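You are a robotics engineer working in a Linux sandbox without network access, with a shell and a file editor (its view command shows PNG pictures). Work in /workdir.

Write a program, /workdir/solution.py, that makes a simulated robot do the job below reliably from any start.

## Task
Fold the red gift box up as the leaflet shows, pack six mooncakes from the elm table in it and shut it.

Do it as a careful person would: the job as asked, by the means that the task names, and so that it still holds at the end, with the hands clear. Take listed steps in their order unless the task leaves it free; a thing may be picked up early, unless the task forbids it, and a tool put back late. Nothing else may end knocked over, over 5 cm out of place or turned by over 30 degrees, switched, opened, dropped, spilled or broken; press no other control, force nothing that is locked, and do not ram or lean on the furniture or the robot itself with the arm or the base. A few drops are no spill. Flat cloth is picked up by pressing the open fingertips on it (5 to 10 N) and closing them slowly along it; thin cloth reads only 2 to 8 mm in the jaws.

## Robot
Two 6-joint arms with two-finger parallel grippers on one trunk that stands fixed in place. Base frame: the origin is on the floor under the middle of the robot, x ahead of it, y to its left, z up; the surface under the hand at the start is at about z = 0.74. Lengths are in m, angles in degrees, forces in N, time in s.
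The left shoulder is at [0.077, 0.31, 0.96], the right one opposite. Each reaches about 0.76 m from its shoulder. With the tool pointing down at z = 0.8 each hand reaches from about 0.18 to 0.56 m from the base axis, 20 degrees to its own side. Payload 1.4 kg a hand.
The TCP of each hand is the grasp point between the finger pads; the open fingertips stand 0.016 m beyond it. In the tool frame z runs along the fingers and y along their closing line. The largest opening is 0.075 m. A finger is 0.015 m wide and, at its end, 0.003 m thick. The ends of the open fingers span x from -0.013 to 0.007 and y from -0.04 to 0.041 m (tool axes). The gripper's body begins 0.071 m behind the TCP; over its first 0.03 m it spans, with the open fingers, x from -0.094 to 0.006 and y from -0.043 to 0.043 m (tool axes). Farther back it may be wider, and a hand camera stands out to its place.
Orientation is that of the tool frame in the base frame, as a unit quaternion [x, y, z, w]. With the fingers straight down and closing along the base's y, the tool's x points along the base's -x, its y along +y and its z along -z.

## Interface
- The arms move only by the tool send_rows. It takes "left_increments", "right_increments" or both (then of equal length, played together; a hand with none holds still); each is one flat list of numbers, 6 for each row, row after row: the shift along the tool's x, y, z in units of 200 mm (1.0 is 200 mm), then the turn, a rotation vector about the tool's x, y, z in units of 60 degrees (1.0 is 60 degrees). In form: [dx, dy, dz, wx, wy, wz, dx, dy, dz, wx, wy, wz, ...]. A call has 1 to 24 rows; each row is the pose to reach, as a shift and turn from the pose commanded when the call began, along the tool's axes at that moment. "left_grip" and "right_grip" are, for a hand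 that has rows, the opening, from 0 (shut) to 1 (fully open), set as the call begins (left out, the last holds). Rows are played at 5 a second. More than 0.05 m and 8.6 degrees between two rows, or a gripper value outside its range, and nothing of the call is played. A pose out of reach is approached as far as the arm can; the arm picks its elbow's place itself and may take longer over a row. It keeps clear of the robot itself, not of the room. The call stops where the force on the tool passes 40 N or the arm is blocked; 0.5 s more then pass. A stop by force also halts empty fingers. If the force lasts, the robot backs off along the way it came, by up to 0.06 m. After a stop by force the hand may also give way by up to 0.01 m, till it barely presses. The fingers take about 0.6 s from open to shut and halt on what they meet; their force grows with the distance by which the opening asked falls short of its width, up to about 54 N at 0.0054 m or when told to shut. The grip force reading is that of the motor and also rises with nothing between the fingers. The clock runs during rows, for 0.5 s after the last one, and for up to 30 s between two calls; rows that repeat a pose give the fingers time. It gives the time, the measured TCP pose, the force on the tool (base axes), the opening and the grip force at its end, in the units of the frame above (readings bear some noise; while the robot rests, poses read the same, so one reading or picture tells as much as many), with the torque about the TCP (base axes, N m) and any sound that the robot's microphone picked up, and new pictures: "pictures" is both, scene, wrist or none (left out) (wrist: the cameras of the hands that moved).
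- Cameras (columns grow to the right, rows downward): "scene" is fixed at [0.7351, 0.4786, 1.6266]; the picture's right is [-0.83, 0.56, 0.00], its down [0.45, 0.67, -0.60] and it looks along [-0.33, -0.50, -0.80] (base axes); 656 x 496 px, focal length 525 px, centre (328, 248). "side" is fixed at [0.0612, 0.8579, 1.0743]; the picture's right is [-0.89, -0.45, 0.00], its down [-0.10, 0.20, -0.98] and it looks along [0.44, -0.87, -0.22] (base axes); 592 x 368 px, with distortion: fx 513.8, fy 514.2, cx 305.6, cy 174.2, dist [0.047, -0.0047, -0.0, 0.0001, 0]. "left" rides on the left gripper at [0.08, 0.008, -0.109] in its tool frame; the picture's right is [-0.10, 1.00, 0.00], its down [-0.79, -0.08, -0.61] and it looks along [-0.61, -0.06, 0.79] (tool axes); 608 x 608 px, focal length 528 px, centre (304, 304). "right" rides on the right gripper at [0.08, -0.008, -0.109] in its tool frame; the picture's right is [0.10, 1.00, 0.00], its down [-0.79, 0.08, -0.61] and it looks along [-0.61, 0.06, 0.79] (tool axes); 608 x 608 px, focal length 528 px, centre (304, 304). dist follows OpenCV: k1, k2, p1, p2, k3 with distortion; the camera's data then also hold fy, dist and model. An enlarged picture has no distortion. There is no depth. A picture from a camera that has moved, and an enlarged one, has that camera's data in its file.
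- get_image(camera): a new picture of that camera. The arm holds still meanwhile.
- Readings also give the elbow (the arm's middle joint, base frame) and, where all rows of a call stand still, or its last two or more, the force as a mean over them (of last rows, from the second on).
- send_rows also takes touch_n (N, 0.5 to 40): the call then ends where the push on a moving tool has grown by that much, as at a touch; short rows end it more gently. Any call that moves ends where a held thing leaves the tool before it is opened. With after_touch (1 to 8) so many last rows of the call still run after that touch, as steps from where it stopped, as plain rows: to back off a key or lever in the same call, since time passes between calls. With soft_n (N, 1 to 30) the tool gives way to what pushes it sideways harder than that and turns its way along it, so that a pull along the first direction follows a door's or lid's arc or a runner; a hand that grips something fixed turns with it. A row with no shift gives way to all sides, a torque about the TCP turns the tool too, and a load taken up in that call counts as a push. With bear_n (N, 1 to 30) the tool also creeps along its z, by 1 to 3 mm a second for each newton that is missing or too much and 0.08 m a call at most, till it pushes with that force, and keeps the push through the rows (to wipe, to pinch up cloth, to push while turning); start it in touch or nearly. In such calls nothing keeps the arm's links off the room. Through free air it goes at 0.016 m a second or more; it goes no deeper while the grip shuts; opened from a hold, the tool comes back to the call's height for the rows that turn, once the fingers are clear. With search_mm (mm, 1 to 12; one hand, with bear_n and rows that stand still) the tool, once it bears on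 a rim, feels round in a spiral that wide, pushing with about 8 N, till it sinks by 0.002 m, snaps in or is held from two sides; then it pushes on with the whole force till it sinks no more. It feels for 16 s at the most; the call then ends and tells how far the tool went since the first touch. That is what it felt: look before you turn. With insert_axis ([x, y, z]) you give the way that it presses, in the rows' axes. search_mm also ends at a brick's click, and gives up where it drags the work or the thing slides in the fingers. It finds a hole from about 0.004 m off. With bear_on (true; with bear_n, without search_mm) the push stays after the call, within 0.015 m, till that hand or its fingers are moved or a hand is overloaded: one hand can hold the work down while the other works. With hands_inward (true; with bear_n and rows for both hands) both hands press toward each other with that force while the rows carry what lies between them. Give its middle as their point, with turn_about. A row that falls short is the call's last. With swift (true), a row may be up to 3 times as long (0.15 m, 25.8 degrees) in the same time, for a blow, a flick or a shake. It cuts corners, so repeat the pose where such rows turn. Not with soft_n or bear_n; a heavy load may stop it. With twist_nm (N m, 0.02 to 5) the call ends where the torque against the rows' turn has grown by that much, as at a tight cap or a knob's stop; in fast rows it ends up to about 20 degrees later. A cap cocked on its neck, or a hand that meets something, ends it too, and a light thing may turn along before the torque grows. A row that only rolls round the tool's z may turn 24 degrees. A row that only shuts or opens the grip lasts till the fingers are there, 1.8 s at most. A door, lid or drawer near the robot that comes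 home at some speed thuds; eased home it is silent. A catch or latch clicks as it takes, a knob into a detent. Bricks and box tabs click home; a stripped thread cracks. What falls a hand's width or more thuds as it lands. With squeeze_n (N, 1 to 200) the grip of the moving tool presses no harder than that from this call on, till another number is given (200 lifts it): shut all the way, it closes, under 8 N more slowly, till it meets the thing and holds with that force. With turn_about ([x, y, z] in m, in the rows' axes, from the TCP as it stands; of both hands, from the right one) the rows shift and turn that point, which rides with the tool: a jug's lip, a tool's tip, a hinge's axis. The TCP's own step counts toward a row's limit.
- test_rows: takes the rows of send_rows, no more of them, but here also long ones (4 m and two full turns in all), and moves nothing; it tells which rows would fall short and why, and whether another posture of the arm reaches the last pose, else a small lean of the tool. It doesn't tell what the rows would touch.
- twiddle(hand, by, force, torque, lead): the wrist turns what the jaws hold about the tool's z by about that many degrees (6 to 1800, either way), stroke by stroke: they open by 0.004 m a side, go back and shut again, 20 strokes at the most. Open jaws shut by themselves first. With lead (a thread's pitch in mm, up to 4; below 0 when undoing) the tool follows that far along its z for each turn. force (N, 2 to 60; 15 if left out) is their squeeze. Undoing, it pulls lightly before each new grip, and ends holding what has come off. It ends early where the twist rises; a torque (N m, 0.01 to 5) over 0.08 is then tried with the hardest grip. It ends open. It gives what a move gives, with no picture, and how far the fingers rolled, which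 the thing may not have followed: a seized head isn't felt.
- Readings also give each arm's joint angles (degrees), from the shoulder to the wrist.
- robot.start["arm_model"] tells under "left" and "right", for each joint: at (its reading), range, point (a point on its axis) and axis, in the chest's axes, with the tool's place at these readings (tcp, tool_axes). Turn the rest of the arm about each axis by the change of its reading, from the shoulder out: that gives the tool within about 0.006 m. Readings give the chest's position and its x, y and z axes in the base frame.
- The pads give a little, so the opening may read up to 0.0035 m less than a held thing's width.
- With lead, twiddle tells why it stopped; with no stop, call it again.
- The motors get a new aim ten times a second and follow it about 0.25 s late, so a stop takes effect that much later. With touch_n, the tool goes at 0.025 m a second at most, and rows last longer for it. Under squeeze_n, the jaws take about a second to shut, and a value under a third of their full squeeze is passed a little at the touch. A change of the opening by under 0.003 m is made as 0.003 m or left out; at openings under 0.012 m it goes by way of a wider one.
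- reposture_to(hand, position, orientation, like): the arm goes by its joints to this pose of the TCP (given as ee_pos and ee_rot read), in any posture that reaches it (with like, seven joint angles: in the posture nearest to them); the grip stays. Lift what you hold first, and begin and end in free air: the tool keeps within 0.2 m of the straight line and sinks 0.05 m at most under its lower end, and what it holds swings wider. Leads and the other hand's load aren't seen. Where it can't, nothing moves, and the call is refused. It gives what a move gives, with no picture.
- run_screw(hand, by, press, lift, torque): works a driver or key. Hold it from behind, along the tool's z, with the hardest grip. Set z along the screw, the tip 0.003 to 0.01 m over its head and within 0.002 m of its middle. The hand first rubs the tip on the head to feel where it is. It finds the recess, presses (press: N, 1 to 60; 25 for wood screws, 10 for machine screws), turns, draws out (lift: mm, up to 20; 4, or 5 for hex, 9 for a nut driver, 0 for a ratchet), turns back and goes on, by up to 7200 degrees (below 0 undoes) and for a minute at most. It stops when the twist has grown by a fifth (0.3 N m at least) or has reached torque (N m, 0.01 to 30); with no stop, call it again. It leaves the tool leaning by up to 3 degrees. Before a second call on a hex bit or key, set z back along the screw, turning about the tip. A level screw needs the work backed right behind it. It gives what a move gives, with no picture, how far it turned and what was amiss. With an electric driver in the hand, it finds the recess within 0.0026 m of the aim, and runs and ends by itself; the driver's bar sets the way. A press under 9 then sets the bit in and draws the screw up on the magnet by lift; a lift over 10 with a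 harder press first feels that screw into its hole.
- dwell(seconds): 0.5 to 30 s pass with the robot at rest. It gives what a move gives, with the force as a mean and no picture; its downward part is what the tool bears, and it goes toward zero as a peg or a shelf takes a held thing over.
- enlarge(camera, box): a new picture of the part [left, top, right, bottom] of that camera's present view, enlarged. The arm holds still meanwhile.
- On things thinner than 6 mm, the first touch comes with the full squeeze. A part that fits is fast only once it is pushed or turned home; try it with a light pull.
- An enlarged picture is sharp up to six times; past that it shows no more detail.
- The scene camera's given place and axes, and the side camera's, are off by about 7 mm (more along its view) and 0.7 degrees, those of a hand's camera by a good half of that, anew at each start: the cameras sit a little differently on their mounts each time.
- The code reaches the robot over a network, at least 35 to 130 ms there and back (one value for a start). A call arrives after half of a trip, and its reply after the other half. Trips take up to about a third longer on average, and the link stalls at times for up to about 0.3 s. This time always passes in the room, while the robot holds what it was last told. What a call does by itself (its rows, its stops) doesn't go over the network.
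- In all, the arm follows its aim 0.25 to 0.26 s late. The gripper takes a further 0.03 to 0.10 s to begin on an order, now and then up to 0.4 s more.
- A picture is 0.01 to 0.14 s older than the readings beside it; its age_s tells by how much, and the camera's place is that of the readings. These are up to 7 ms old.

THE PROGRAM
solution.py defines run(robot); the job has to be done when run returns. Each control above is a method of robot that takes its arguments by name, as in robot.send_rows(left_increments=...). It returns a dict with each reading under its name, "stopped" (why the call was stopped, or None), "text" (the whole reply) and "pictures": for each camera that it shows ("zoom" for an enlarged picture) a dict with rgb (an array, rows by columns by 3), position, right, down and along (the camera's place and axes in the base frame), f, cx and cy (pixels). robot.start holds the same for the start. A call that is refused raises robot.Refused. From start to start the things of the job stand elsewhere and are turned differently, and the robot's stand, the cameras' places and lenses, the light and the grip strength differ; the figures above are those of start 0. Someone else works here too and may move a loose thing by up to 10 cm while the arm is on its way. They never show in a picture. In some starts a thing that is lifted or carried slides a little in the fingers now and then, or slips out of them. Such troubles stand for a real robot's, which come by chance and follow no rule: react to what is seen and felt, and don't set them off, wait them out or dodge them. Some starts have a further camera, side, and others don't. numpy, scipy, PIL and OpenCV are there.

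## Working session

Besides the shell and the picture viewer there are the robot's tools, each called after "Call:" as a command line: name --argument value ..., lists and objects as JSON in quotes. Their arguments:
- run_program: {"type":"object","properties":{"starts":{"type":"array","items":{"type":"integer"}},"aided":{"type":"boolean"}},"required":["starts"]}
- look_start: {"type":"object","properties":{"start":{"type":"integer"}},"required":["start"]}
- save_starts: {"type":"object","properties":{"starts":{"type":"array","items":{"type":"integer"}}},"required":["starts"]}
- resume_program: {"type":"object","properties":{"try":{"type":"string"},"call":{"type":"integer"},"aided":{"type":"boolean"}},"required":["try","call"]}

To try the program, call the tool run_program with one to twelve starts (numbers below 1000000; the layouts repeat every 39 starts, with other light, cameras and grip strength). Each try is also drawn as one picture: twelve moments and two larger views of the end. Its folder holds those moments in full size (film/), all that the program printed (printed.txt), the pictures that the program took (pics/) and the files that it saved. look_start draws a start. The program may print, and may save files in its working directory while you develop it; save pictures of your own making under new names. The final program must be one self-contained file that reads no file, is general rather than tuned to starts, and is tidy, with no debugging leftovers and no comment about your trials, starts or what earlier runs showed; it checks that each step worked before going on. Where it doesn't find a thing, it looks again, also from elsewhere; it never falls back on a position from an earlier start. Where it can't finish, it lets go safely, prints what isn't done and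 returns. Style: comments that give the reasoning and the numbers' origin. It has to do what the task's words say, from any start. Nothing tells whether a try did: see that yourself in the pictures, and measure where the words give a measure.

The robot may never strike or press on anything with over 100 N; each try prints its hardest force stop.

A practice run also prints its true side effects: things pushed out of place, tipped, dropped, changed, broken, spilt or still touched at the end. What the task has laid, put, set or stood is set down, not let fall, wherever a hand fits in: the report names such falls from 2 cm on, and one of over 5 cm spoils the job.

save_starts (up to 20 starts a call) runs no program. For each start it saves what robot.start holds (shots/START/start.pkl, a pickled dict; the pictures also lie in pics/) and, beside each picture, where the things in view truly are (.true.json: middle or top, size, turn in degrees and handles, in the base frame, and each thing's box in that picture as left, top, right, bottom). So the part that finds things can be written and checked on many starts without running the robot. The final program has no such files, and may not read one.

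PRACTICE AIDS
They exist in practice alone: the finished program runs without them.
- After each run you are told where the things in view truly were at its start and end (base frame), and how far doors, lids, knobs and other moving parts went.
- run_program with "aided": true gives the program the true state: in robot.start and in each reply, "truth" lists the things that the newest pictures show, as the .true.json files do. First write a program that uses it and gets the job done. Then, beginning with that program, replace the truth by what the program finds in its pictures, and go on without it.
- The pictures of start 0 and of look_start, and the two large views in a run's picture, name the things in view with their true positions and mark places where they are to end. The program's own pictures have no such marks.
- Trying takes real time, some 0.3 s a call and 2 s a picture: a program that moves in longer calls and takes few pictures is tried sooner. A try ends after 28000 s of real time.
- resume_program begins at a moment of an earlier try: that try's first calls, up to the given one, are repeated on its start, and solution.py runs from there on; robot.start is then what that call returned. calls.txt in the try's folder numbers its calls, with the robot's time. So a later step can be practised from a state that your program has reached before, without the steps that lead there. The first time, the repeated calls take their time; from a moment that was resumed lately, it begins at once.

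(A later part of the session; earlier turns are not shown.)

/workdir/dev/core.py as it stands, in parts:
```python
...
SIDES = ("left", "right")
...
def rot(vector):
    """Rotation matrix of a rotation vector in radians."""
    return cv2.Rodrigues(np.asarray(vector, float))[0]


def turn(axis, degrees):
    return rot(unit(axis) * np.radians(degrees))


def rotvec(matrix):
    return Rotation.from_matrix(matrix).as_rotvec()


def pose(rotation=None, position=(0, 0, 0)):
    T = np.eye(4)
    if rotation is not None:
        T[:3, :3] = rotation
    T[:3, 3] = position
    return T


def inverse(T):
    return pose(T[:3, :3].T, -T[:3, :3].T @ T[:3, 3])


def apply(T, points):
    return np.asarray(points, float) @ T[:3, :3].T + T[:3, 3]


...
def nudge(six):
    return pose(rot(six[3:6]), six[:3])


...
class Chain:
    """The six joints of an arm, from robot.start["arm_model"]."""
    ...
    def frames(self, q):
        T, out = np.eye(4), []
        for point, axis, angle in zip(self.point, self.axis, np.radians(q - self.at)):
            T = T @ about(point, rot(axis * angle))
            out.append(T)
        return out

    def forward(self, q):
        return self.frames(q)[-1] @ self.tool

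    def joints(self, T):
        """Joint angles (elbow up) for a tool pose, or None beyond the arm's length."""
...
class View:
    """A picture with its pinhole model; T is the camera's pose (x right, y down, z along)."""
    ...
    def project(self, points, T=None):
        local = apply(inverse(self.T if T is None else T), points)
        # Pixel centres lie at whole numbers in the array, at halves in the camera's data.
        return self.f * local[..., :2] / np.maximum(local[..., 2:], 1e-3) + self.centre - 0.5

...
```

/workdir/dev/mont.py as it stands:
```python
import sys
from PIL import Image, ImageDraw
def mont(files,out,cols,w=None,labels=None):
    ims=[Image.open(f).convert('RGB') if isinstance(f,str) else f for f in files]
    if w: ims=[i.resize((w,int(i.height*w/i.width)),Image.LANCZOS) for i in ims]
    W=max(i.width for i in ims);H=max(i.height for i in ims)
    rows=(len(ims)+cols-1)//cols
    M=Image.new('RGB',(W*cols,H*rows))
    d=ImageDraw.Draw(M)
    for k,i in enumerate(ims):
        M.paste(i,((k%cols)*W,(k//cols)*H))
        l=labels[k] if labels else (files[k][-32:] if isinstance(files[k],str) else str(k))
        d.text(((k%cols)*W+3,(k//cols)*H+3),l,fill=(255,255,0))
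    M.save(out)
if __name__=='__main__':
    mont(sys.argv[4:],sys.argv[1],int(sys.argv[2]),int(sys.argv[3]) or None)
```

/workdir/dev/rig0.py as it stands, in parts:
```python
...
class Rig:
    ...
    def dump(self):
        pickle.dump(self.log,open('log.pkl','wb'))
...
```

```bash
cd /workdir; d=$(ls -d runs/* | tail -1); ls $d; cat $d/out.txt; python3 dev/mont.py view/a.png 8 250 $(ls $d/pics/*_{left,right}.png | grep -v 000_)
```

```text
calls.txt
film
film.png
log.pkl
out.txt
pics
printed.txt
solution.py
2 left [-0.625, 1.8629, 1.865] [0.0, 0.3, 0.3] [-0.1, -0.4, 0.3, 0.3, -0.1, 0.1] [-1.5, 3.6, 0.3]
3 left [-0.4575, 0.6173, -0.1584] [0.4, 0.5, -0.3] [-0.1, 0.1, -0.3, 0.8, -0.4, -0.4] [0.8, -0.5, -0.7]
4 left [1.4055, 1.2657, -0.181] [0.2, 0.1, 0.1] [-0.2, 0.1, -0.2, 0.3, 0.0, -0.1] [1.6, -3.0, 0.1]
5 left [-1.1785, 0.235, -1.0153] [0.2, 0.2, -0.0] [0.2, 0.0, 0.1, 0.1, 0.2, 0.1] [3.1, -1.3, 0.2]
6 left [0.179, -0.1564, 0.6219] [0.3, -0.3, -0.0] [0.2, -0.1, -0.1, 0.2, 0.2, 0.1] [0.0, 0.2, -0.2]
7 left [-1.1017, -2.5895, 1.099] [-0.2, -0.0, -0.3] [0.5, -0.0, -0.3, 0.1, -0.1, 0.1] [-0.4, 0.3, 1.2]
8 left [0.6796, 1.02, -0.2982] [0.2, 0.2, 0.4] [-0.2, 0.2, -0.3, 0.3, 0.2, 0.2] [1.2, -1.6, 0.0]
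9 left [0.5983, 0.0002, 1.6666] [-0.2, -0.3, -0.2] [0.0, -0.3, 0.0, -0.0, 0.1, -0.2] [-0.4, 0.3, -0.3]
10 left [-0.0849, 1.6176, -0.2375] [0.0, 0.4, -0.2] [-0.3, -0.2, 0.2, 0.1, -0.6, -0.3] [-0.1, -0.5, -0.5]
11 left [-164.8238, 6.6965, 40.7243] [-32.5, 37.6, 103.0] [12.4, -29.8, 46.1, -36.4, 13.8, 125.2] [-0.6, 0.6, 0.6]
13 left [-36.4825, -21.0955, 50.115] [-1.4, -4.3, 27.1] [18.7, -13.3, 5.8, 4.6, 32.4, 32.8] [0.31, -0.11, -0.58]
14 left [-60.4441, 59.6995, 66.6595] [-2.0, -4.8, 27.8] [2.3, -33.2, 42.6, -19.8, 17.7, 25.0] [-2.7, 1.7, 0.2]
15 left [-90.4791, 51.4991, 60.0261] [-1.6, -4.1, 27.1] [3.6, -34.7, 42.4, -15.7, 14.3, 27.5] [-0.8, -1.0, -0.5]
16 left [-9.1175, 9.8568, 60.567] [-1.9, -4.2, 27.8] [3.2, 3.2, -21.9, 32.3, 17.1, 31.1] [-1.2, 5.1, 0.2]
17 left [-150.9718, 32.9362, 51.7762] [-1.4, -4.2, 27.8] [4.0, -46.1, 53.5, -25.9, 3.0, 34.6] [0.4, 0.5, -1.0]
18 left [-133.4241, -5.1517, 48.2983] [-1.8, -4.8, 27.5] [7.9, -47.7, 47.2, -17.7, -2.5, 37.5] [1.3, 0.2, 1.3]
19 left [-100.7567, -47.4461, 43.5842] [-1.7, -4.0, 27.4] [39.3, 2.2, -13.3, 31.5, 35.7, 61.8] [0.3, 0.8, 0.0]
20 left [-65.3746, 55.0375, 62.0924] [-2.0, -4.5, 27.6] [1.8, -34.9, 44.8, -22.3, 15.5, 26.1] [-2.6, 1.9, -0.3]
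21 left [-92.1226, -66.98, 39.0848] [-4.9, -1.0, 32.0] [25.8, 27.6, -35.1, 33.4, 21.1, 62.0] [0.0, 1.4, -0.6]
22 left [-53.2208, 67.772, 50.8642] [-4.4, -1.5, 31.5] [-1.4, -33.9, 46.2, -24.4, 11.6, 29.2] [-1.3, 1.1, -0.5]
24 right [-0.6962, -4.1797, 1.4853] [-0.3, -0.2, 0.1] [-0.4, -0.8, 0.4, 0.4, 0.5, -0.6] [-0.5, 0.0, -0.2]
25 right [0.1145, -1.2398, -0.619] [-0.1, 0.3, -0.4] [-0.2, 0.1, 0.0, 0.2, -0.2, 0.2] [-0.4, -0.6, -0.5]
26 right [-0.3295, 1.0674, -0.2272] [-0.2, 0.1, -0.1] [0.2, 0.3, -0.5, 0.3, 0.1, 0.3] [0.5, 1.3, 0.4]
27 right [0.3894, 0.8743, 0.028] [-0.1, -0.2, 0.4] [0.2, -0.0, 0.1, -0.2, 0.1, -0.2] [-0.7, 0.2, -0.5]
28 right [-0.8477, 0.5723, 0.3709] [0.0, -0.2, 0.1] [0.1, -0.3, 0.5, -0.4, -0.1, -0.1] [-0.2, 0.3, 0.0]
29 right [-0.2037, 0.4586, -1.8445] [-0.1, 0.2, 0.3] [0.0, 0.3, -0.2, 0.1, -0.1, -0.3] [1.1, -0.5, 1.0]
30 right [-0.1562, -1.314, -2.7362] [0.0, 0.4, -0.1] [-0.3, 0.4, 0.2, -0.3, -0.1, -0.2] [0.3, -0.8, -0.6]
31 right [0.1687, 0.4667, -1.5234] [0.0, -0.0, -0.2] [0.1, 0.0, 0.2, -0.3, 0.0, 0.2] [0.7, 0.9, 0.3]
32 right [-2.3011, -0.7374, -0.0566] [-0.2, 0.0, -0.3] [0.1, -0.4, 0.6, -0.1, 0.1, 0.5] [-0.1, -1.6, 0.8]
33 right [-0.6128, 1.1028, 0.9766] [0.3, -0.1, 0.2] [0.2, -0.2, 0.1, -0.1, -0.1, 0.1] [-1.0, -1.5, -0.3]
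34 right [0.8834, -3.1183, -1.567] [-0.2, 0.1, 0.1] [-0.7, 0.3, -0.0, -0.0, -0.0, -0.9] [-0.9, -0.2, -0.5]
35 right [0.545, 0.3897, 2.9084] [0.1, -0.4, -0.0] [0.1, -0.5, -0.1, 0.1, 0.1, 0.1] [-0.6, -0.2, 0.0]
36 right [1.4138, -2.8968, 2.1094] [-0.1, 0.1, -0.1] [-0.7, 0.3, -0.7, 0.5, -0.1, -0.6] [0.8, 0.6, -1.2]
37 right [-0.9497, -1.8916, -0.75] [-0.2, -0.3, 0.2] [-0.0, -0.4, 0.8, -0.6, 0.3, -0.2] [-0.1, -1.3, 0.1]
38 right [0.4487, 3.0901, -1.7977] [-0.2, 0.3, 0.4] [0.5, 0.7, -0.6, 0.3, 0.1, 0.1] [1.0, 0.1, 0.3]
39 right [-0.9315, -0.5467, 0.1211] [0.3, -0.4, -0.3] [0.1, -0.6, 0.7, -0.5, 0.1, 0.3] [-0.7, -0.5, -0.3]
40 right [-0.2952, -1.0198, 0.8086] [-0.1, 0.0, -0.1] [-0.3, -0.3, -0.1, 0.5, -0.0, -0.3] [-0.4, 0.3, 0.4]
41 right [0.9299, 0.0399, 0.3315] [0.4, 0.1, -0.0] [-0.3, -0.3, 0.2, -0.3, -0.3, -0.1] [0.1, -1.1, -0.3]
42 right [-1.1378, 0.8716, 0.4049] [0.0, -0.2, -0.1] [0.3, -0.0, -0.0, -0.0, 0.1, 0.4] [-1.6, -0.4, 0.3]
43 right [1.1983, -0.1882, 1.3678] [-0.0, -0.2, 0.0] [-0.1, -0.2, -0.2, 0.2, 0.2, -0.1] [-1.5, -1.0, 0.0]
```

View /workdir/view/a.png

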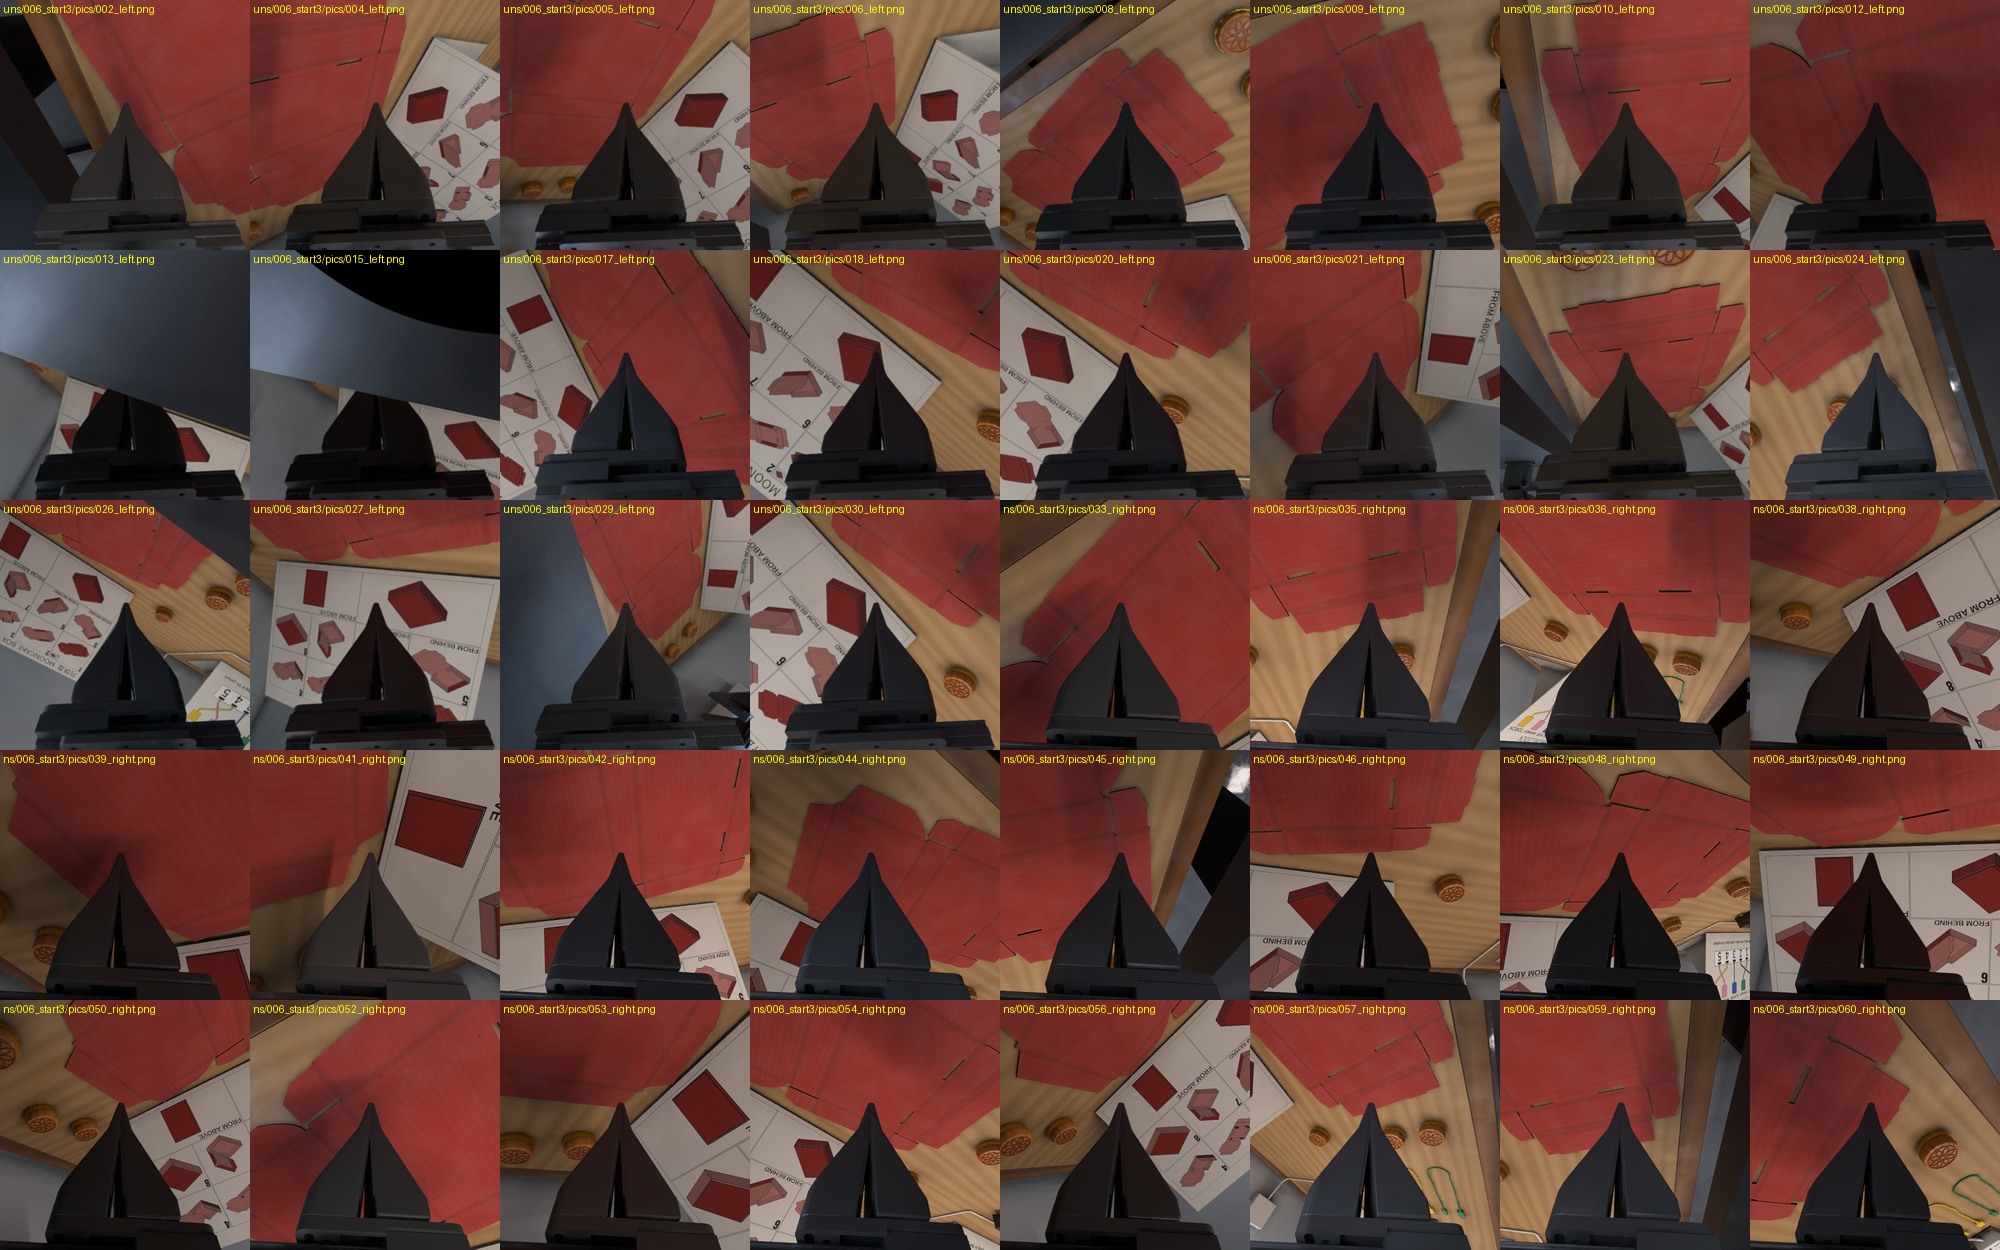

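```bash
cd /workdir && python3 - <<'E'
import pickle
L=pickle.load(open('runs/006_start3/log.pkl','rb'))
for i in (9,10,11,12):
    e=L[i];print(e['n'],len(e['kw']['left_increments'])//6,{k:v for k,v in e['r'].items() if k not in('truth','text') and not k.startswith(('right','chest')) and 'force' not in k and 'torque' not in k and 'elbow' not in k})
print(L[10]['r']['text'][-600:])
E
cat > dev/vis.py <<'E'


# The blank in its own frame (m): origin under the middle of the floor panel, y toward the lid.
CARD = 0.0027
HALF_OUTLINE = np.array([
    (0, 286), (75.5, 286), (87, 253), (92.5, 253), (92.5, 246), (124.5, 233.5), (124.5, 157.5),
    (117.5, 144), (110, 133), (102, 124.5), (97, 121.8), (92.5, 120.5), (92.5, 115), (96.4, 115), (96.4, 70.8), (99.7, 70.8),
    (99.7, 119), (125.5, 119), (135.6, 99), (135.6, 70.8), (137.7, 70.8), (137.7, -70.8), (135.6, -70.8),
    (135.6, -105), (125.5, -125.5), (99.7, -125.5), (99.7, -70.8), (97, -70.8), (97.7, -117.5), (94, -117.5), (90.8, -162),
    (70.5, -162), (69, -165), (37, -165), (35.5, -162), (0, -162)]) / 1000
HALF_SLOT = np.array([(35, -65.5), (35, -70.5), (71.5, -70.5), (71.5, -65.5), (35, -65.5)]) / 1000


def redness(rgb):
    """log(R B / G^2): about 1.2 on the card, 0 on grey, below 0 on wood and pastry."""
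    c = np.log(cv2.GaussianBlur(rgb.astype(np.float32), (0, 0), 0.8) + 6)
    return c[..., 0] + c[..., 2] - 2 * c[..., 1]


def sample(image, pixels):
    p = np.asarray(pixels, np.float32)
    flat = p.reshape(-1, p.shape[-2], 2) if p.ndim > 2 else p[None]
    out = cv2.remap(image, flat[..., 0], flat[..., 1], cv2.INTER_LINEAR, borderMode=cv2.BORDER_REPLICATE)
    return out.reshape(p.shape[:-1] + image.shape[2:])


def outline_points(spacing=0.004):
    pts, out, seg = [], [], []
    k = 0
    for line in (HALF_OUTLINE, HALF_SLOT):
        for a, b in zip(line[:-1], line[1:]):
            length = np.linalg.norm(b - a)
            n = int(length / spacing)
            d = (b - a) / length
            for s in (np.arange(n) + 0.5) / max(n, 1):
                for m in (1, -1):
                    p = a + s * (b - a)
                    pts.append((m * p[0], p[1], CARD)); out.append((-m * d[1], d[0], 0)); seg.append(k)
            k += 1
    return np.array(pts), np.array(out), np.array(seg)
E
cat > dev/pnp.py <<'E'
import sys,json,glob,pickle
exec(open('/workdir/dev/core.py').read());exec(open('/workdir/dev/vis.py').read())
def load(f):
    d=json.load(open(f[:-4]+'.json')); d['rgb']=cv2.imread(f)[...,::-1].copy(); return View(d)
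P,N,SEG=outline_points(0.003)
def fingers(rgb):
    g=cv2.GaussianBlur(rgb,(0,0),1.5).astype(np.float32)
    m=np.zeros(rgb.shape[:2],np.uint8)
    cv2.fillPoly(m,[np.array([(305,232),(270,300),(150,460),(135,500),(0,520),(0,608),(608,608),(608,520),(490,490),(470,440),(350,295)])],1)
    return m
def match(v,red,mask,T,B,rng):
    p=v.project(apply(B,P),T); q=v.project(apply(B,P+N*0.001),T)
    t=np.cross(N,Z); tq=v.project(apply(B,P+t*0.001),T)-p; tq/=np.linalg.norm(tq,axis=1)[:,None]
    n=np.stack([-tq[:,1],tq[:,0]],1); n*=np.sign(((q-p)*n).sum(1))[:,None]
    ok=(p>5).all(1)&(p<600).all(1)&(apply(inverse(T)@B,P)[:,2]>0.03)
    s=np.arange(-rng-2,rng+2.01,0.5)
    px=p[:,None]+n[:,None]*s[None,:,None]
    px=np.clip(px,-10,700)
    pr=sample(red,px); mk=sample(mask,px)
    g=(pr[:,:-8]-pr[:,8:])*(mk[:,:-8]==0)*(mk[:,8:]==0)*(pr[:,:-8]>0.6)
    k=g.argmax(1); val=g.max(1)
    ok&=(val>0.45)&(sample(mask,np.clip(p,-10,700))==0)
    # centroid
    w=np.clip(g-val[:,None]*0.6,0,None)*(abs(np.arange(g.shape[1])[None]-k[:,None])<6)
    off=(w*s[4:-4]).sum(1)/(w.sum(1)+1e-9)
    return ok,p+n*off[:,None],n
def fit(v,B):
    red=redness(v.rgb); mask=fingers(v.rgb)
    best=None
    edge=((red>0.55)&(mask==0)).astype(np.float32)
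    # coarse: shift search on filled silhouette
    full=np.vstack([HALF_OUTLINE,HALF_OUTLINE[::-1]*[-1,1]]); full=np.c_[full,np.full(len(full),CARD)]
    dense=np.vstack([np.linspace(a,b,6) for a,b in zip(full[:-1],full[1:])])
    tgt=cv2.resize((edge*2-1)*(mask==0),None,fx=.25,fy=.25,interpolation=cv2.INTER_AREA).astype(np.float32)
    for roll in (-6,-3,0,3,6):
        T=v.T@pose(turn(Z,roll))
        im=np.zeros((152+40,152+40),np.float32)
        cv2.fillPoly(im,[np.clip(v.project(apply(B,dense),T)/4+20,-3000,3000).astype(np.int32)],1)
        sc=cv2.matchTemplate(im,tgt,cv2.TM_CCORR); j,i=np.unravel_index(sc.argmax(),sc.shape)
        if best is None or sc.max()>best[0]: best=(sc.max(),T@pose(rot([-(j-20)*4/v.f,(i-20)*4/v.f,0])))
    T=best[1]
    for rng in (20,12,8,5,3,2,2):
        ok,e,n=match(v,red,mask,T,B,rng)
        W=apply(B,P[ok]);T0=T
        f=lambda x: np.r_[((v.project(W,T0@nudge(x))-e[ok])*n[ok]).sum(1),x*[20,20,20,3,3,3]]
        r=least_squares(f,np.zeros(6),loss='cauchy',f_scale=max(0.5,rng/4),x_scale=.001); T=T0@nudge(r.x)
    res=r.fun[:-6]
    return T,ok,e,n,res,np.sqrt(np.diag(np.linalg.inv(r.jac.T@r.jac)))
if __name__=='__main__':
    d=sys.argv[1]; L=pickle.load(open(d+'/log.pkl','rb'))
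    t=[t for t in L[1]['r']['truth'] if t['name']=='red gift box'][0]
    B=pose(turn(Z,t['yaw']),t['centre'][:2]+[0.74])
    calls=[e for e in L if e['kw'].get('pictures')=='wrist']
    out=[];ims=[]
    for f,e in zip(sorted(f for f in glob.glob(d+'/pics/*.png') if '000_' not in f),calls):
        v=load(f); side='left' if 'left' in f else 'right'
        try: T,ok,ed,n,res,sd=fit(v,B)
        except Exception as ex: print(f,ex); continue
        im=v.rgb[...,::-1].copy()
        for p in v.project(apply(B,P),T): cv2.circle(im,tuple(np.clip(p,-99,999).round().astype(int).tolist()),2,(0,255,0),-1)
        ims.append(cv2.resize(im,(250,250),interpolation=cv2.INTER_AREA))
        D=inverse(v.T)@T
        print(f[-13:],ok.sum(),np.median(abs(res)).round(2),(D[:3,3]*1000).round(1),np.degrees(rotvec(D[:3,:3])).round(1),(sd[:3]*1000).round(1))
        out.append(dict(f=f,side=side,T=T,T0=v.T,ok=ok,e=ed,n=n,res=res,q=e['q'][side],read=e['read'][side],cmd=e['cmd'][side],sd=sd))
    pickle.dump((B,out),open(d+'/pnp.pkl','wb'))
    while len(ims)%8: ims.append(ims[0]*0)
    cv2.imwrite('view/a.png',np.vstack([np.hstack(ims[i:i+8]) for i in range(0,len(ims),8)]))
E
python3 dev/pnp.py runs/006_start3
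```

```text
10 6 {'stopped': None, 'time': 24.1, 'left_ee_pos': [0.2232, -0.0611, 0.827], 'left_ee_rot': [0.018, 0.946, -0.249, 0.209], 'left_width': 0.0, 'left_joint angles': [63.5, 15.3, 0.0, 133.9, -6.5, 97.6, 58.7], "left joints allow a turn about the tool's z of": [20.0, -50.0]}
11 20 {'stopped': None, 'time': 25.3, 'left_ee_pos': [0.2386, -0.0616, 0.8234], 'left_ee_rot': [0.119, 0.938, -0.238, 0.221], 'left_width': 0.0, 'left_joint angles': [61.0, 17.6, 0.0, 130.9, -6.3, 94.1, 45.1], 'left hand out of reach, approached as far as the arm can': "row 3 (row 3: the arm would meet the robot's body; short by 0.012 m and 8.0 degrees)", "left joints allow a turn about the tool's z of": [0.0, -70.0]}
12 24 {'stopped': None, 'time': 28.1, 'left_ee_pos': [0.254, -0.0872, 0.8638], 'left_ee_rot': [-0.455, 0.807, -0.352, 0.137], 'left_width': 0.0, 'left_joint angles': [65.2, 13.7, 0.0, 136.5, -11.6, 107.7, 117.3], 'left hand out of reach, approached as far as the arm can': 'row 11 (row 11: joint 6 at its end (1 is at the shoulder); short by 0.003 m and 3.0 degrees)', "left joints allow a turn about the tool's z of": [210.0, 0.0]}
13 1 {'stopped': None, 'time': 28.9, 'left_ee_pos': [0.254, -0.0872, 0.8636], 'left_ee_rot': [-0.455, 0.807, -0.352, 0.137], 'left_width': 0.0, 'left_joint angles': [65.2, 13.7, 0.0, 136.5, -11.6, 107.7, 117.2], "left joints allow a turn about the tool's z of": [210.0, 0.0]}
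nd out of reach, approached as far as the arm can: row 3 (row 3: the arm would meet the robot's body; short by 0.012 m and 8.0 degrees)
right_ee_pos: [0.2988, -0.3486, 0.9501]
right_ee_rot: [0.102, 0.995, -0.002, -0.002]
right_ft_force: [0.2, 0.2, 0.0]
right_wrist_torque: [-0.02, 0.01, -0.05]
right_width: 0.075
right_grasp_force: 0.0
right_joint angles: [-11.4, 4.0, 0.0, 107.3, 68.9, 90.2, 0.2]
right_elbow: [0.0981, -0.308, 1.2229]
left joints allow a turn about the tool's z of: [0.0, -70.0]
chest position: [-0.0001, -0.0, 0.9601]
chest axes: [[1.0, 0.0, 0.0], [0.0, 1.0, 0.0], [0.0, 0.0, 1.0]]
/002_left.png 104 0.21 [  5.9  -6.9 -10.8] [ 0.  -1.  -1.5] [3.8 4.1 0.7]
/004_left.png 184 0.2 [ -3.8  -0.7 -13.5] [1.  0.3 0.1] [0.7 0.5 0.4]
/005_left.png 200 0.2 [ -2.7  -2.  -11.9] [1.1 0.5 0.1] [1.2 0.7 0.5]
/006_left.png 298 0.2 [ -4.3   0.9 -15.5] [ 1.3  0.4 -0.5] [0.5 0.6 0.4]
/008_left.png 364 0.25 [ -1.7  -1.1 -12. ] [ 0.5  0.9 -0.4] [0.4 0.8 0.3]
/009_left.png 183 0.19 [ 10.8  -5.5 -12.4] [-1.  -1.9 -1.9] [3.2 2.4 0.6]
/010_left.png 256 0.21 [ -2.5   0.2 -13.1] [ 1.6  0.5 -0.2] [0.5 0.4 0.3]
/012_left.png 129 0.27 [  0.5  -1.3 -10.5] [ 0.5  0.9 -0.1] [0.7 0.6 0.8]
/013_left.png 0 nan [0. 0. 0.] [ 8.2 -9.1 -6. ] [50. 50. 50.]
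/015_left.png 10 0.05 [-38.3  68.1  11. ] [22.2  1.4  6.6] [46.9 46.4 49.6]
/017_left.png 188 0.27 [ 2.3  0.1 -8.2] [-0.2  0.1  0.3] [0.9 0.7 0.4]
/018_left.png 149 0.21 [  2.5  -1.5 -12.2] [0.2 0.  0.1] [2.4 1.4 1.1]
/020_left.png 158 0.19 [ -1.   -0.4 -13.2] [ 0.3  0.7 -0. ] [0.7 1.2 0.6]
/021_left.png 155 0.27 [-4.5 -2.3 -9.9] [ 1.4 -0.   0.2] [0.6 0.6 0.3]
/023_left.png 357 0.23 [ -4.5  -0.5 -14. ] [ 1.   0.5 -0.4] [0.4 0.3 0.2]
/024_left.png 192 0.24 [ 6.2 13.2 -7.9] [ 2.2 -0.8 -1.3] [3.6 3.2 1.7]
/026_left.png 258 0.23 [ -0.9  -3.1 -13.7] [-0.3  0.4  0.2] [1.2 2.  1.2]
/027_left.png 177 0.21 [ -1.8  -0.4 -15.1] [0.7 0.7 0.1] [2.6 2.7 1.9]
/029_left.png 233 0.17 [ -4.    0.8 -12.1] [1.6 0.2 0. ] [1.4 0.8 1.1]
/030_left.png 184 0.22 [ -3.2  -2.6 -15.1] [-0.2  1.   0.3] [1.6 1.6 0.7]
033_right.png 142 0.25 [ 7.  -5.4  2.7] [-1.2 -1.4 -0.6] [1.5 1.9 0.2]
035_right.png 217 0.29 [ 3.3 -2.9  2.4] [ 0.8 -0.7 -0.2] [1.6 1.2 0.5]
036_right.png 207 0.24 [ 5.2 -2.   2.5] [ 0.5 -0.4 -0.6] [1.3 0.7 0.5]
038_right.png 118 0.08 [12.1 -3.5  3.1] [-0.2 -1.8 -0.7] [4.2 1.6 0.8]
039_right.png 66 0.08 [7.3 2.4 2.9] [ 1.  -1.3  0.5] [1.3 3.3 0.6]
041_right.png 75 0.1 [ 11.2 -10.2   1.9] [-1.8 -2.2 -0.7] [3.9 4.  1.2]
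042_right.png 195 0.27 [ 3.7 -1.3  2.1] [ 0.1 -0.7 -0.2] [0.7 0.8 0.2]
044_right.png 240 0.21 [2.6 0.8 1.8] [ 0.2 -0.6 -0.2] [0.6 0.9 0.3]
045_right.png 115 0.14 [ 5.2 -0.  -0.1] [ 0.9 -1.2 -0.6] [1.5 2.  0.6]
046_right.png 177 0.13 [ 2.3 -3.8  2.7] [-0.1 -0.7 -0.3] [0.9 1.3 0.6]
048_right.png 235 0.28 [ 3.9 -1.4  1.9] [ 0.2 -0.5 -0.4] [0.4 0.7 0.5]
049_right.png 112 0.2 [1.3 3.4 3.1] [ 1.2 -0.4 -0.1] [4.2 2.2 1.7]
050_right.png 160 0.15 [8.5 2.6 2. ] [ 0.6 -1.   0. ] [1.2 1.2 0.7]
052_right.png 101 0.15 [12.2 -2.5  5.3] [-0.4 -2.6 -1.1] [3.2 4.5 0.9]
053_right.png 93 0.08 [12.4 -5.9  3.2] [-0.7 -2.1 -0.5] [5.3 2.3 1.5]
054_right.png 196 0.24 [ 3.5 -3.4  1.8] [ 0.1 -0.9 -0.3] [1.4 1.2 0.3]
056_right.png 157 0.14 [9.9 0.1 2.1] [ 0.3 -1.2  0. ] [1.5 0.8 0.7]
057_right.png 232 0.16 [ 4.  -2.   1.6] [ 0.7 -0.8 -0.4] [1.  1.1 0.5]
059_right.png 195 0.26 [ 5.  -2.6  2.1] [ 0.5 -0.7 -0.3] [1.2 1.5 0.8]
060_right.png 134 0.3 [ 5.8 -1.9  3. ] [ 0.9 -1.6 -0.8] [1.  1.1 0.3]
numpy/_core/fromnumeric.py:3860: RuntimeWarning: Mean of empty slice.
  return _methods._mean(a, axis=axis, dtype=dtype,
numpy/_core/_methods.py:144: RuntimeWarning: invalid value encountered in scalar divide
  ret = ret.dtype.type(ret / rcount)
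```

```bash
cd /workdir && cat > dev/ba.py <<'E'
exec(open('/workdir/dev/pnp.py').read().split("if __name__")[0])
from scipy.sparse import lil_matrix
d='runs/006_start3'
B,out=pickle.load(open(d+'/pnp.pkl','rb'))
out=[o for o in out if o['ok'].sum()>60]
# outline refinement: each point = a + s(b-a)
V=np.vstack([HALF_OUTLINE,HALF_SLOT]); idx=[(i,i+1) for i in range(len(HALF_OUTLINE)-1)]+[(len(HALF_OUTLINE)+i,len(HALF_OUTLINE)+i+1) for i in range(4)]
ia=np.array([idx[s][0] for s in SEG]);ib=np.array([idx[s][1] for s in SEG])
m=np.sign(P[:,0]); 
sh=np.linalg.norm(np.c_[abs(P[:,0]),P[:,1]]-V[ia],axis=1)/np.linalg.norm(V[ib]-V[ia],axis=1)
views=[load(o['f']) for o in out]
def pts(dv):
    W=V+dv.reshape(-1,2); p=W[ia]+sh[:,None]*(W[ib]-W[ia]); return np.c_[p[:,0]*m,p[:,1],np.full(len(p),CARD)]
nv=V.size
def f(x):
    W=apply(B,pts(x[:nv])); r=[x[:nv]*500]
    for k,(o,v) in enumerate(zip(out,views)):
        ok=o['ok']; r.append(((v.project(W[ok],o['T']@nudge(x[nv+6*k:nv+6*k+6]))-o['e'][ok])*o['n'][ok]).sum(1))
    return np.concatenate(r)
x0=np.zeros(nv+6*len(out)); S=lil_matrix((len(f(x0)),len(x0)),dtype=int);S[:,:nv]=1;a=nv
for k,o in enumerate(out): n=o['ok'].sum();S[a:a+n,nv+6*k:nv+6*k+6]=1;a+=n
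def jac(x):
    from scipy.optimize._numdiff import approx_derivative
    return approx_derivative(f,x,method='2-point',abs_step=1e-6,sparsity=S).toarray()
r=least_squares(f,x0,jac=jac,loss='cauchy',f_scale=0.5,x_scale=.001,max_nfev=15)
print(np.median(abs(f(x0))),np.median(abs(r.fun)))
print(((V+r.x[:nv].reshape(-1,2))*1000).round(1).tolist())
E
python3 dev/ba.py
```

```text
0.20778015995528495 0.1410918679324516
[[0.0, 285.6], [75.5, 285.6], [87.0, 253.1], [92.2, 253.0], [92.6, 245.9], [125.2, 233.5], [124.8, 157.4], [117.9, 143.5], [110.7, 132.9], [101.9, 124.4], [96.9, 122.1], [92.7, 121.1], [92.8, 115.3], [96.4, 115.3], [96.5, 70.7], [99.9, 70.7], [99.9, 118.8], [125.6, 118.7], [135.5, 98.9], [135.5, 70.8], [137.4, 70.7], [137.6, -70.9], [135.7, -70.8], [135.7, -104.8], [125.7, -124.8], [100.2, -124.7], [99.9, -70.8], [97.6, -70.8], [98.2, -117.0], [94.1, -117.0], [90.9, -161.9], [70.6, -162.0], [69.1, -164.9], [37.4, -164.9], [35.9, -162.0], [0.0, -162.0], [35.0, -65.5], [35.1, -70.7], [71.5, -70.8], [71.4, -66.0], [34.9, -66.0]]
```

```bash
cd /workdir && python3 - <<'E'
import re
s=open('dev/vis.py').read()
a=s.index('HALF_OUTLINE = ');b=s.index('def redness')
s=s[:a]+'''HALF_OUTLINE = np.array([
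    (0, 285.6), (75.5, 285.6), (87, 253.1), (92.5, 253.1), (92.5, 245.9), (125, 233.5), (125, 157.4),
    (117.9, 143.5), (110.7, 132.9), (101.9, 124.4), (96.9, 122.1), (92.6, 121.1), (92.6, 115.3),
    (96.4, 115.3), (96.4, 70.7), (99.9, 70.7), (99.9, 118.8), (125.6, 118.8), (135.6, 98.9),
    (135.6, 70.7), (137.5, 70.7), (137.5, -70.7), (135.6, -70.7), (135.6, -104.8), (125.7, -124.8),
    (100, -124.8), (100, -70.7), (97.9, -70.7), (97.9, -117), (94.1, -117), (90.9, -162),
    (70.6, -162), (69.1, -164.9), (37.4, -164.9), (35.9, -162), (0, -162)]) / 1000
HALF_SLOT = np.array([(35, -65.9), (35, -70.7), (71.5, -70.7), (71.5, -65.9), (35, -65.9)]) / 1000


'''+s[b:]
open('dev/vis.py','w').write(s)
E
python3 dev/pnp.py runs/006_start3 >/dev/null 2>&1
cat > dev/kin.py <<'E'
exec(open('/workdir/dev/pnp.py').read().split("if __name__")[0])
d=sys.argv[1]; start=int(d.split('start')[1])
B,out=pickle.load(open(d+'/pnp.pkl','rb'))
s=pickle.load(open(f'shots/{start}/start.pkl','rb'))
chest=pose(np.array(s['chest axes']).T,s['chest position'])
def grav(c,q):
    F=c.frames(q); T=F[-1]@c.tool
    pts=[apply(F[1],(c.point[1]+c.point[2])/2),apply(F[2],(c.point[2]+c.point[3])/2),apply(F[3],(c.point[3]+c.point[4])/2),apply(F[4],c.wrist),apply(T,[-0.044,0,-0.09])]
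    ms=[1.47,0.98,0.47,0.40,0.75]
    tau=np.zeros(6)
    for j in range(1,6):
        a=F[j][:3,:3]@c.axis[j];p=apply(F[j],c.point[j])
        tau[j]=sum(np.dot(np.cross(pp-p,[0,0,-9.81*m]),a) for pp,m in zip(pts[j-1:],ms[j-1:]))
    return tau
for side in SIDES:
    c=Chain(s['arm_model'][side],chest)
    O=[o for o in out if o['side']==side and o['ok'].sum()>60]
    for o in O:
        o['v']=load(o['f']); o['q']=c.joints(o['read']); o['tau']=grav(c,o['q']); o['mount']=inverse(o['read'])@o['T0']; o['W']=apply(B,P[o['ok']])
        o['dir']=np.sign(c.joints(o['cmd'])-o['q'])
    print(side,'mount',O[0]['mount'][:3].round(4).tolist())
    def cam(x,o,k,mode):
        q=o['q']+x[:6]
        if mode>=1: q=q+x[12:18]*o['tau']
        if mode>=2: q=q+x[18+6*k:24+6*k]
        return c.forward(q)@o['mount']@nudge(x[6:12]*[.001,.001,.001,.01745,.01745,.01745])
    for mode in (0,1,2):
        def f(x):
            r=[((o['v'].project(o['W'],cam(x,o,k,mode))-o['e'][o['ok']])*o['n'][o['ok']]).sum(1)[::3] for k,o in enumerate(O)]
            return np.concatenate(r+[x[:6]/2,x[6:9]/3,x[9:12]/.4,x[12:18]/.5,x[18:]/.2])
        r=least_squares(f,np.zeros(18+(6*len(O) if mode==2 else 0)),loss='soft_l1',f_scale=1,max_nfev=30)
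        x=r.x
        print(mode,np.median(abs(r.fun)).round(2),'off',x[:6].round(2),'mount',x[6:12].round(2),'flex',x[12:18].round(2))
        if mode==2:
            for k,o in enumerate(O): print(x[18+6*k:24+6*k].round(2),o['dir'].astype(int),o['tau'].round(1)[1:])
E
python3 dev/kin.py runs/006_start3
```

```text
left mount [[-0.0983, -0.7868, -0.6094, 0.0797], [0.9952, -0.0784, -0.0594, 0.0083], [-0.0011, -0.6122, 0.7907, -0.1091]]
0 0.86 off [-0.38  0.92 -0.34  0.17  0.17  0.42] mount [ -1.23   1.04 -14.27   0.39  -0.11   0.02] flex [0. 0. 0. 0. 0. 0.]
1 0.85 off [-0.36  0.61 -0.39  0.24  0.19  0.42] mount [ -1.23   0.51 -13.48   0.38  -0.11   0.02] flex [-0.    0.01  0.02  0.1   0.25 -0.  ]
2 0.21 off [-0.13 -0.34 -0.17 -0.19  0.35  0.42] mount [ -1.46   1.32 -12.79   0.54   0.02   0.06] flex [-0.    0.06  0.11  0.1   0.12 -0.  ]
[-0.17  0.09 -0.05 -0.11 -0.03  0.22] [ 1  1 -1 -1  1 -1] [11.8  5.1 -0.1 -0.  -0. ]
[ 0.11  0.1   0.04 -0.03 -0.04 -0.11] [ 1 -1  1 -1  1  1] [ 6.2  5.3  0.8 -0.2 -0. ]
[ 0.07  0.04  0.05  0.01  0.06 -0.08] [ 1 -1  1 -1 -1  1] [ 8.5  5.6  0.5 -0.1  0. ]
[-0.07 -0.12  0.01  0.1   0.01 -0.04] [-1 -1 -1 -1 -1 -1] [6.2 5.5 0.9 0.1 0. ]
[-0.11 -0.16  0.07  0.    0.06  0.18] [-1 -1  1 -1 -1 -1] [7.1 5.1 0.  0.1 0. ]
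[-0.06  0.03 -0.06 -0.17 -0.09  0.21] [-1 -1  1 -1  1 -1] [ 9.9  4.7 -0.2  0.  -0. ]
[-0.01  0.4  -0.15  0.04  0.19  0.09] [ 1 -1  1 -1 -1 -1] [7.1 4.9 0.4 0.  0. ]
[ 0.   -0.15  0.09  0.04  0.08 -0.15] [ 1  1 -1  1 -1  1] [11.2  5.   0.5  0.2  0. ]
[-0.02  0.42 -0.06 -0.18  0.15 -0.4 ] [-1  1 -1 -1 -1 -1] [ 6.7  4.7  1.1 -0.1  0. ]
[ 0.08 -0.15 -0.03  0.   -0.07 -0.14] [-1  1 -1  1 -1 -1] [8.4 5.4 1.  0.  0. ]
[ 0.09 -0.12  0.    0.   -0.09  0.02] [-1  1 -1  1 -1 -1] [ 7.3  5.1  0.9 -0.   0. ]
[-0.16  0.09 -0.06 -0.06 -0.09 -0.35] [-1 -1  1 -1 -1 -1] [12.1  5.4  0.6 -0.3 -0. ]
[ 0.02 -0.02  0.17 -0.14  0.04  0.07] [-1  1 -1  1 -1 -1] [5.  5.1 0.5 0.2 0. ]
[-0.17 -0.27 -0.02  0.16 -0.07  0.19] [-1  1 -1  1  1 -1] [ 3.7  5.2  0.2  0.2 -0. ]
[ 0.02  0.13  0.02  0.12  0.02 -0.06] [-1 -1  1 -1 -1 -1] [ 3.9  5.6  0.5 -0.3  0. ]
[ 0.12 -0.09 -0.08 -0.04 -0.04  0.  ] [-1  1 -1  1 -1 -1] [8.6 5.8 1.  0.1 0. ]
[ 0.05  0.43  0.12  0.2  -0.01  0.32] [-1 -1  1 -1 -1 -1] [ 6.2  5.3  0.2 -0.3 -0. ]
[ 0.16 -0.21 -0.03  0.03 -0.01 -0.04] [ 1  1 -1  1 -1 -1] [8.  5.5 0.9 0.1 0. ]
right mount [[0.0965, -0.7866, -0.6099, 0.0801], [0.9953, 0.077, 0.0581, -0.008], [0.0013, -0.6127, 0.7904, -0.1082]]
0 1.67 off [-0.15  1.04 -0.88  0.24  0.34  0.39] mount [ 3.23 -3.34 -1.12 -0.19  0.04 -0.35] flex [0. 0. 0. 0. 0. 0.]
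1 1.36 off [-0.07 -1.53  0.45 -1.01  0.43  0.65] mount [ 2.99 -1.02  2.15  0.6   0.11 -0.38] flex [ 0.    0.13  0.07  0.8  -0.1   0.  ]
2 0.17 off [-0.   -0.25 -0.08 -0.09  0.33  0.47] mount [ 4.2  -2.59  1.97  0.27 -0.36 -0.48] flex [-0.    0.03 -0.    0.17  0.02  0.  ]
[-0.17 -0.21  0.08  0.12  0.4  -0.08] [ 1  1 -1 -1 -1  1] [7.4 4.  0.  0.2 0. ]
[-0.    0.17  0.08 -0.02  0.14 -0.01] [ 1 -1 -1 -1  1 -1] [10.4  5.3  0.1  0.  -0. ]
[ 0.23  0.02  0.14  0.02  0.02 -0.2 ] [-1 -1  1 -1 -1 -1] [ 6.3  5.1  0.8 -0.  -0. ]
[ 0.09 -0.02 -0.03 -0.01 -0.06  0.01] [-1 -1 -1  1 -1  1] [ 6.7  5.4  0.7 -0.1  0. ]
[-0.05 -0.14 -0.04 -0.02 -0.16  0.12] [-1  1 -1  1  1  1] [ 9.1  4.2  0.1 -0.1 -0. ]
[ 0.06 -0.04  0.02  0.02 -0.11  0.14] [-1 -1  1 -1  1  1] [8.2 4.5 0.8 0.2 0. ]
[-0.11 -0.06 -0.03 -0.   -0.1  -0.01] [ 1 -1 -1  1  1  1] [7.2 5.1 0.1 0.2 0. ]
[-0.04 -0.06 -0.17 -0.08 -0.31  0.01] [-1 -1 -1  1  1 -1] [ 6.  5. -0. -0.  0.]
[-0.13 -0.06 -0.07 -0.03  0.04  0.06] [-1  1 -1  1 -1 -1] [ 7.3  4.4 -0.1  0.1  0. ]
[-0.12  0.    0.01 -0.    0.15 -0.06] [-1  1 -1  1  1  1] [11.5  5.5  0.3  0.   0. ]
[ 0.1  -0.06  0.   -0.03 -0.14 -0.03] [ 1 -1  1 -1  1  1] [4.6 4.7 0.4 0.2 0. ]
[-0.2  -0.01 -0.03 -0.01  0.    0.03] [-1  1  1 -1 -1 -1] [ 7.9  5.   0.7 -0.2 -0. ]
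[ 0.05  0.11 -0.14 -0.06 -0.27  0.05] [ 1 -1  1 -1  1  1] [2.  5.8 0.8 0.1 0. ]
[-0.21  0.03 -0.08 -0.08  0.43  0.02] [ 1  1 -1  1 -1  1] [ 8.2  4.1 -0.1  0.1  0. ]
[ 0.05 -0.02 -0.01  0.01 -0.08  0.05] [-1 -1  1 -1 -1 -1] [ 7.4  5.   0.6 -0.1  0. ]
[-0.04 -0.06  0.09  0.07  0.08 -0.04] [-1  1 -1  1 -1 -1] [ 7.4  5.4  0.4 -0.1 -0. ]
[ 0.13  0.07 -0.16 -0.02 -0.27  0.34] [ 1  1  1 -1 -1  1] [1.5 5.5 1.  0.2 0. ]
[ 0.03  0.11  0.12  0.07  0.09 -0.1 ] [ 1  1 -1  1  1  1] [ 7.9  5.5  0.4 -0.2 -0. ]
[ 0.17  0.13  0.09  0.02  0.06 -0.06] [-1  1  1 -1 -1 -1] [ 8.7  5.1  0.1 -0.1 -0. ]
[ 0.12  0.11  0.1   0.03  0.46 -0.13] [ 1  1  1 -1 -1  1] [10.8  4.9  0.2  0.2  0. ]
```

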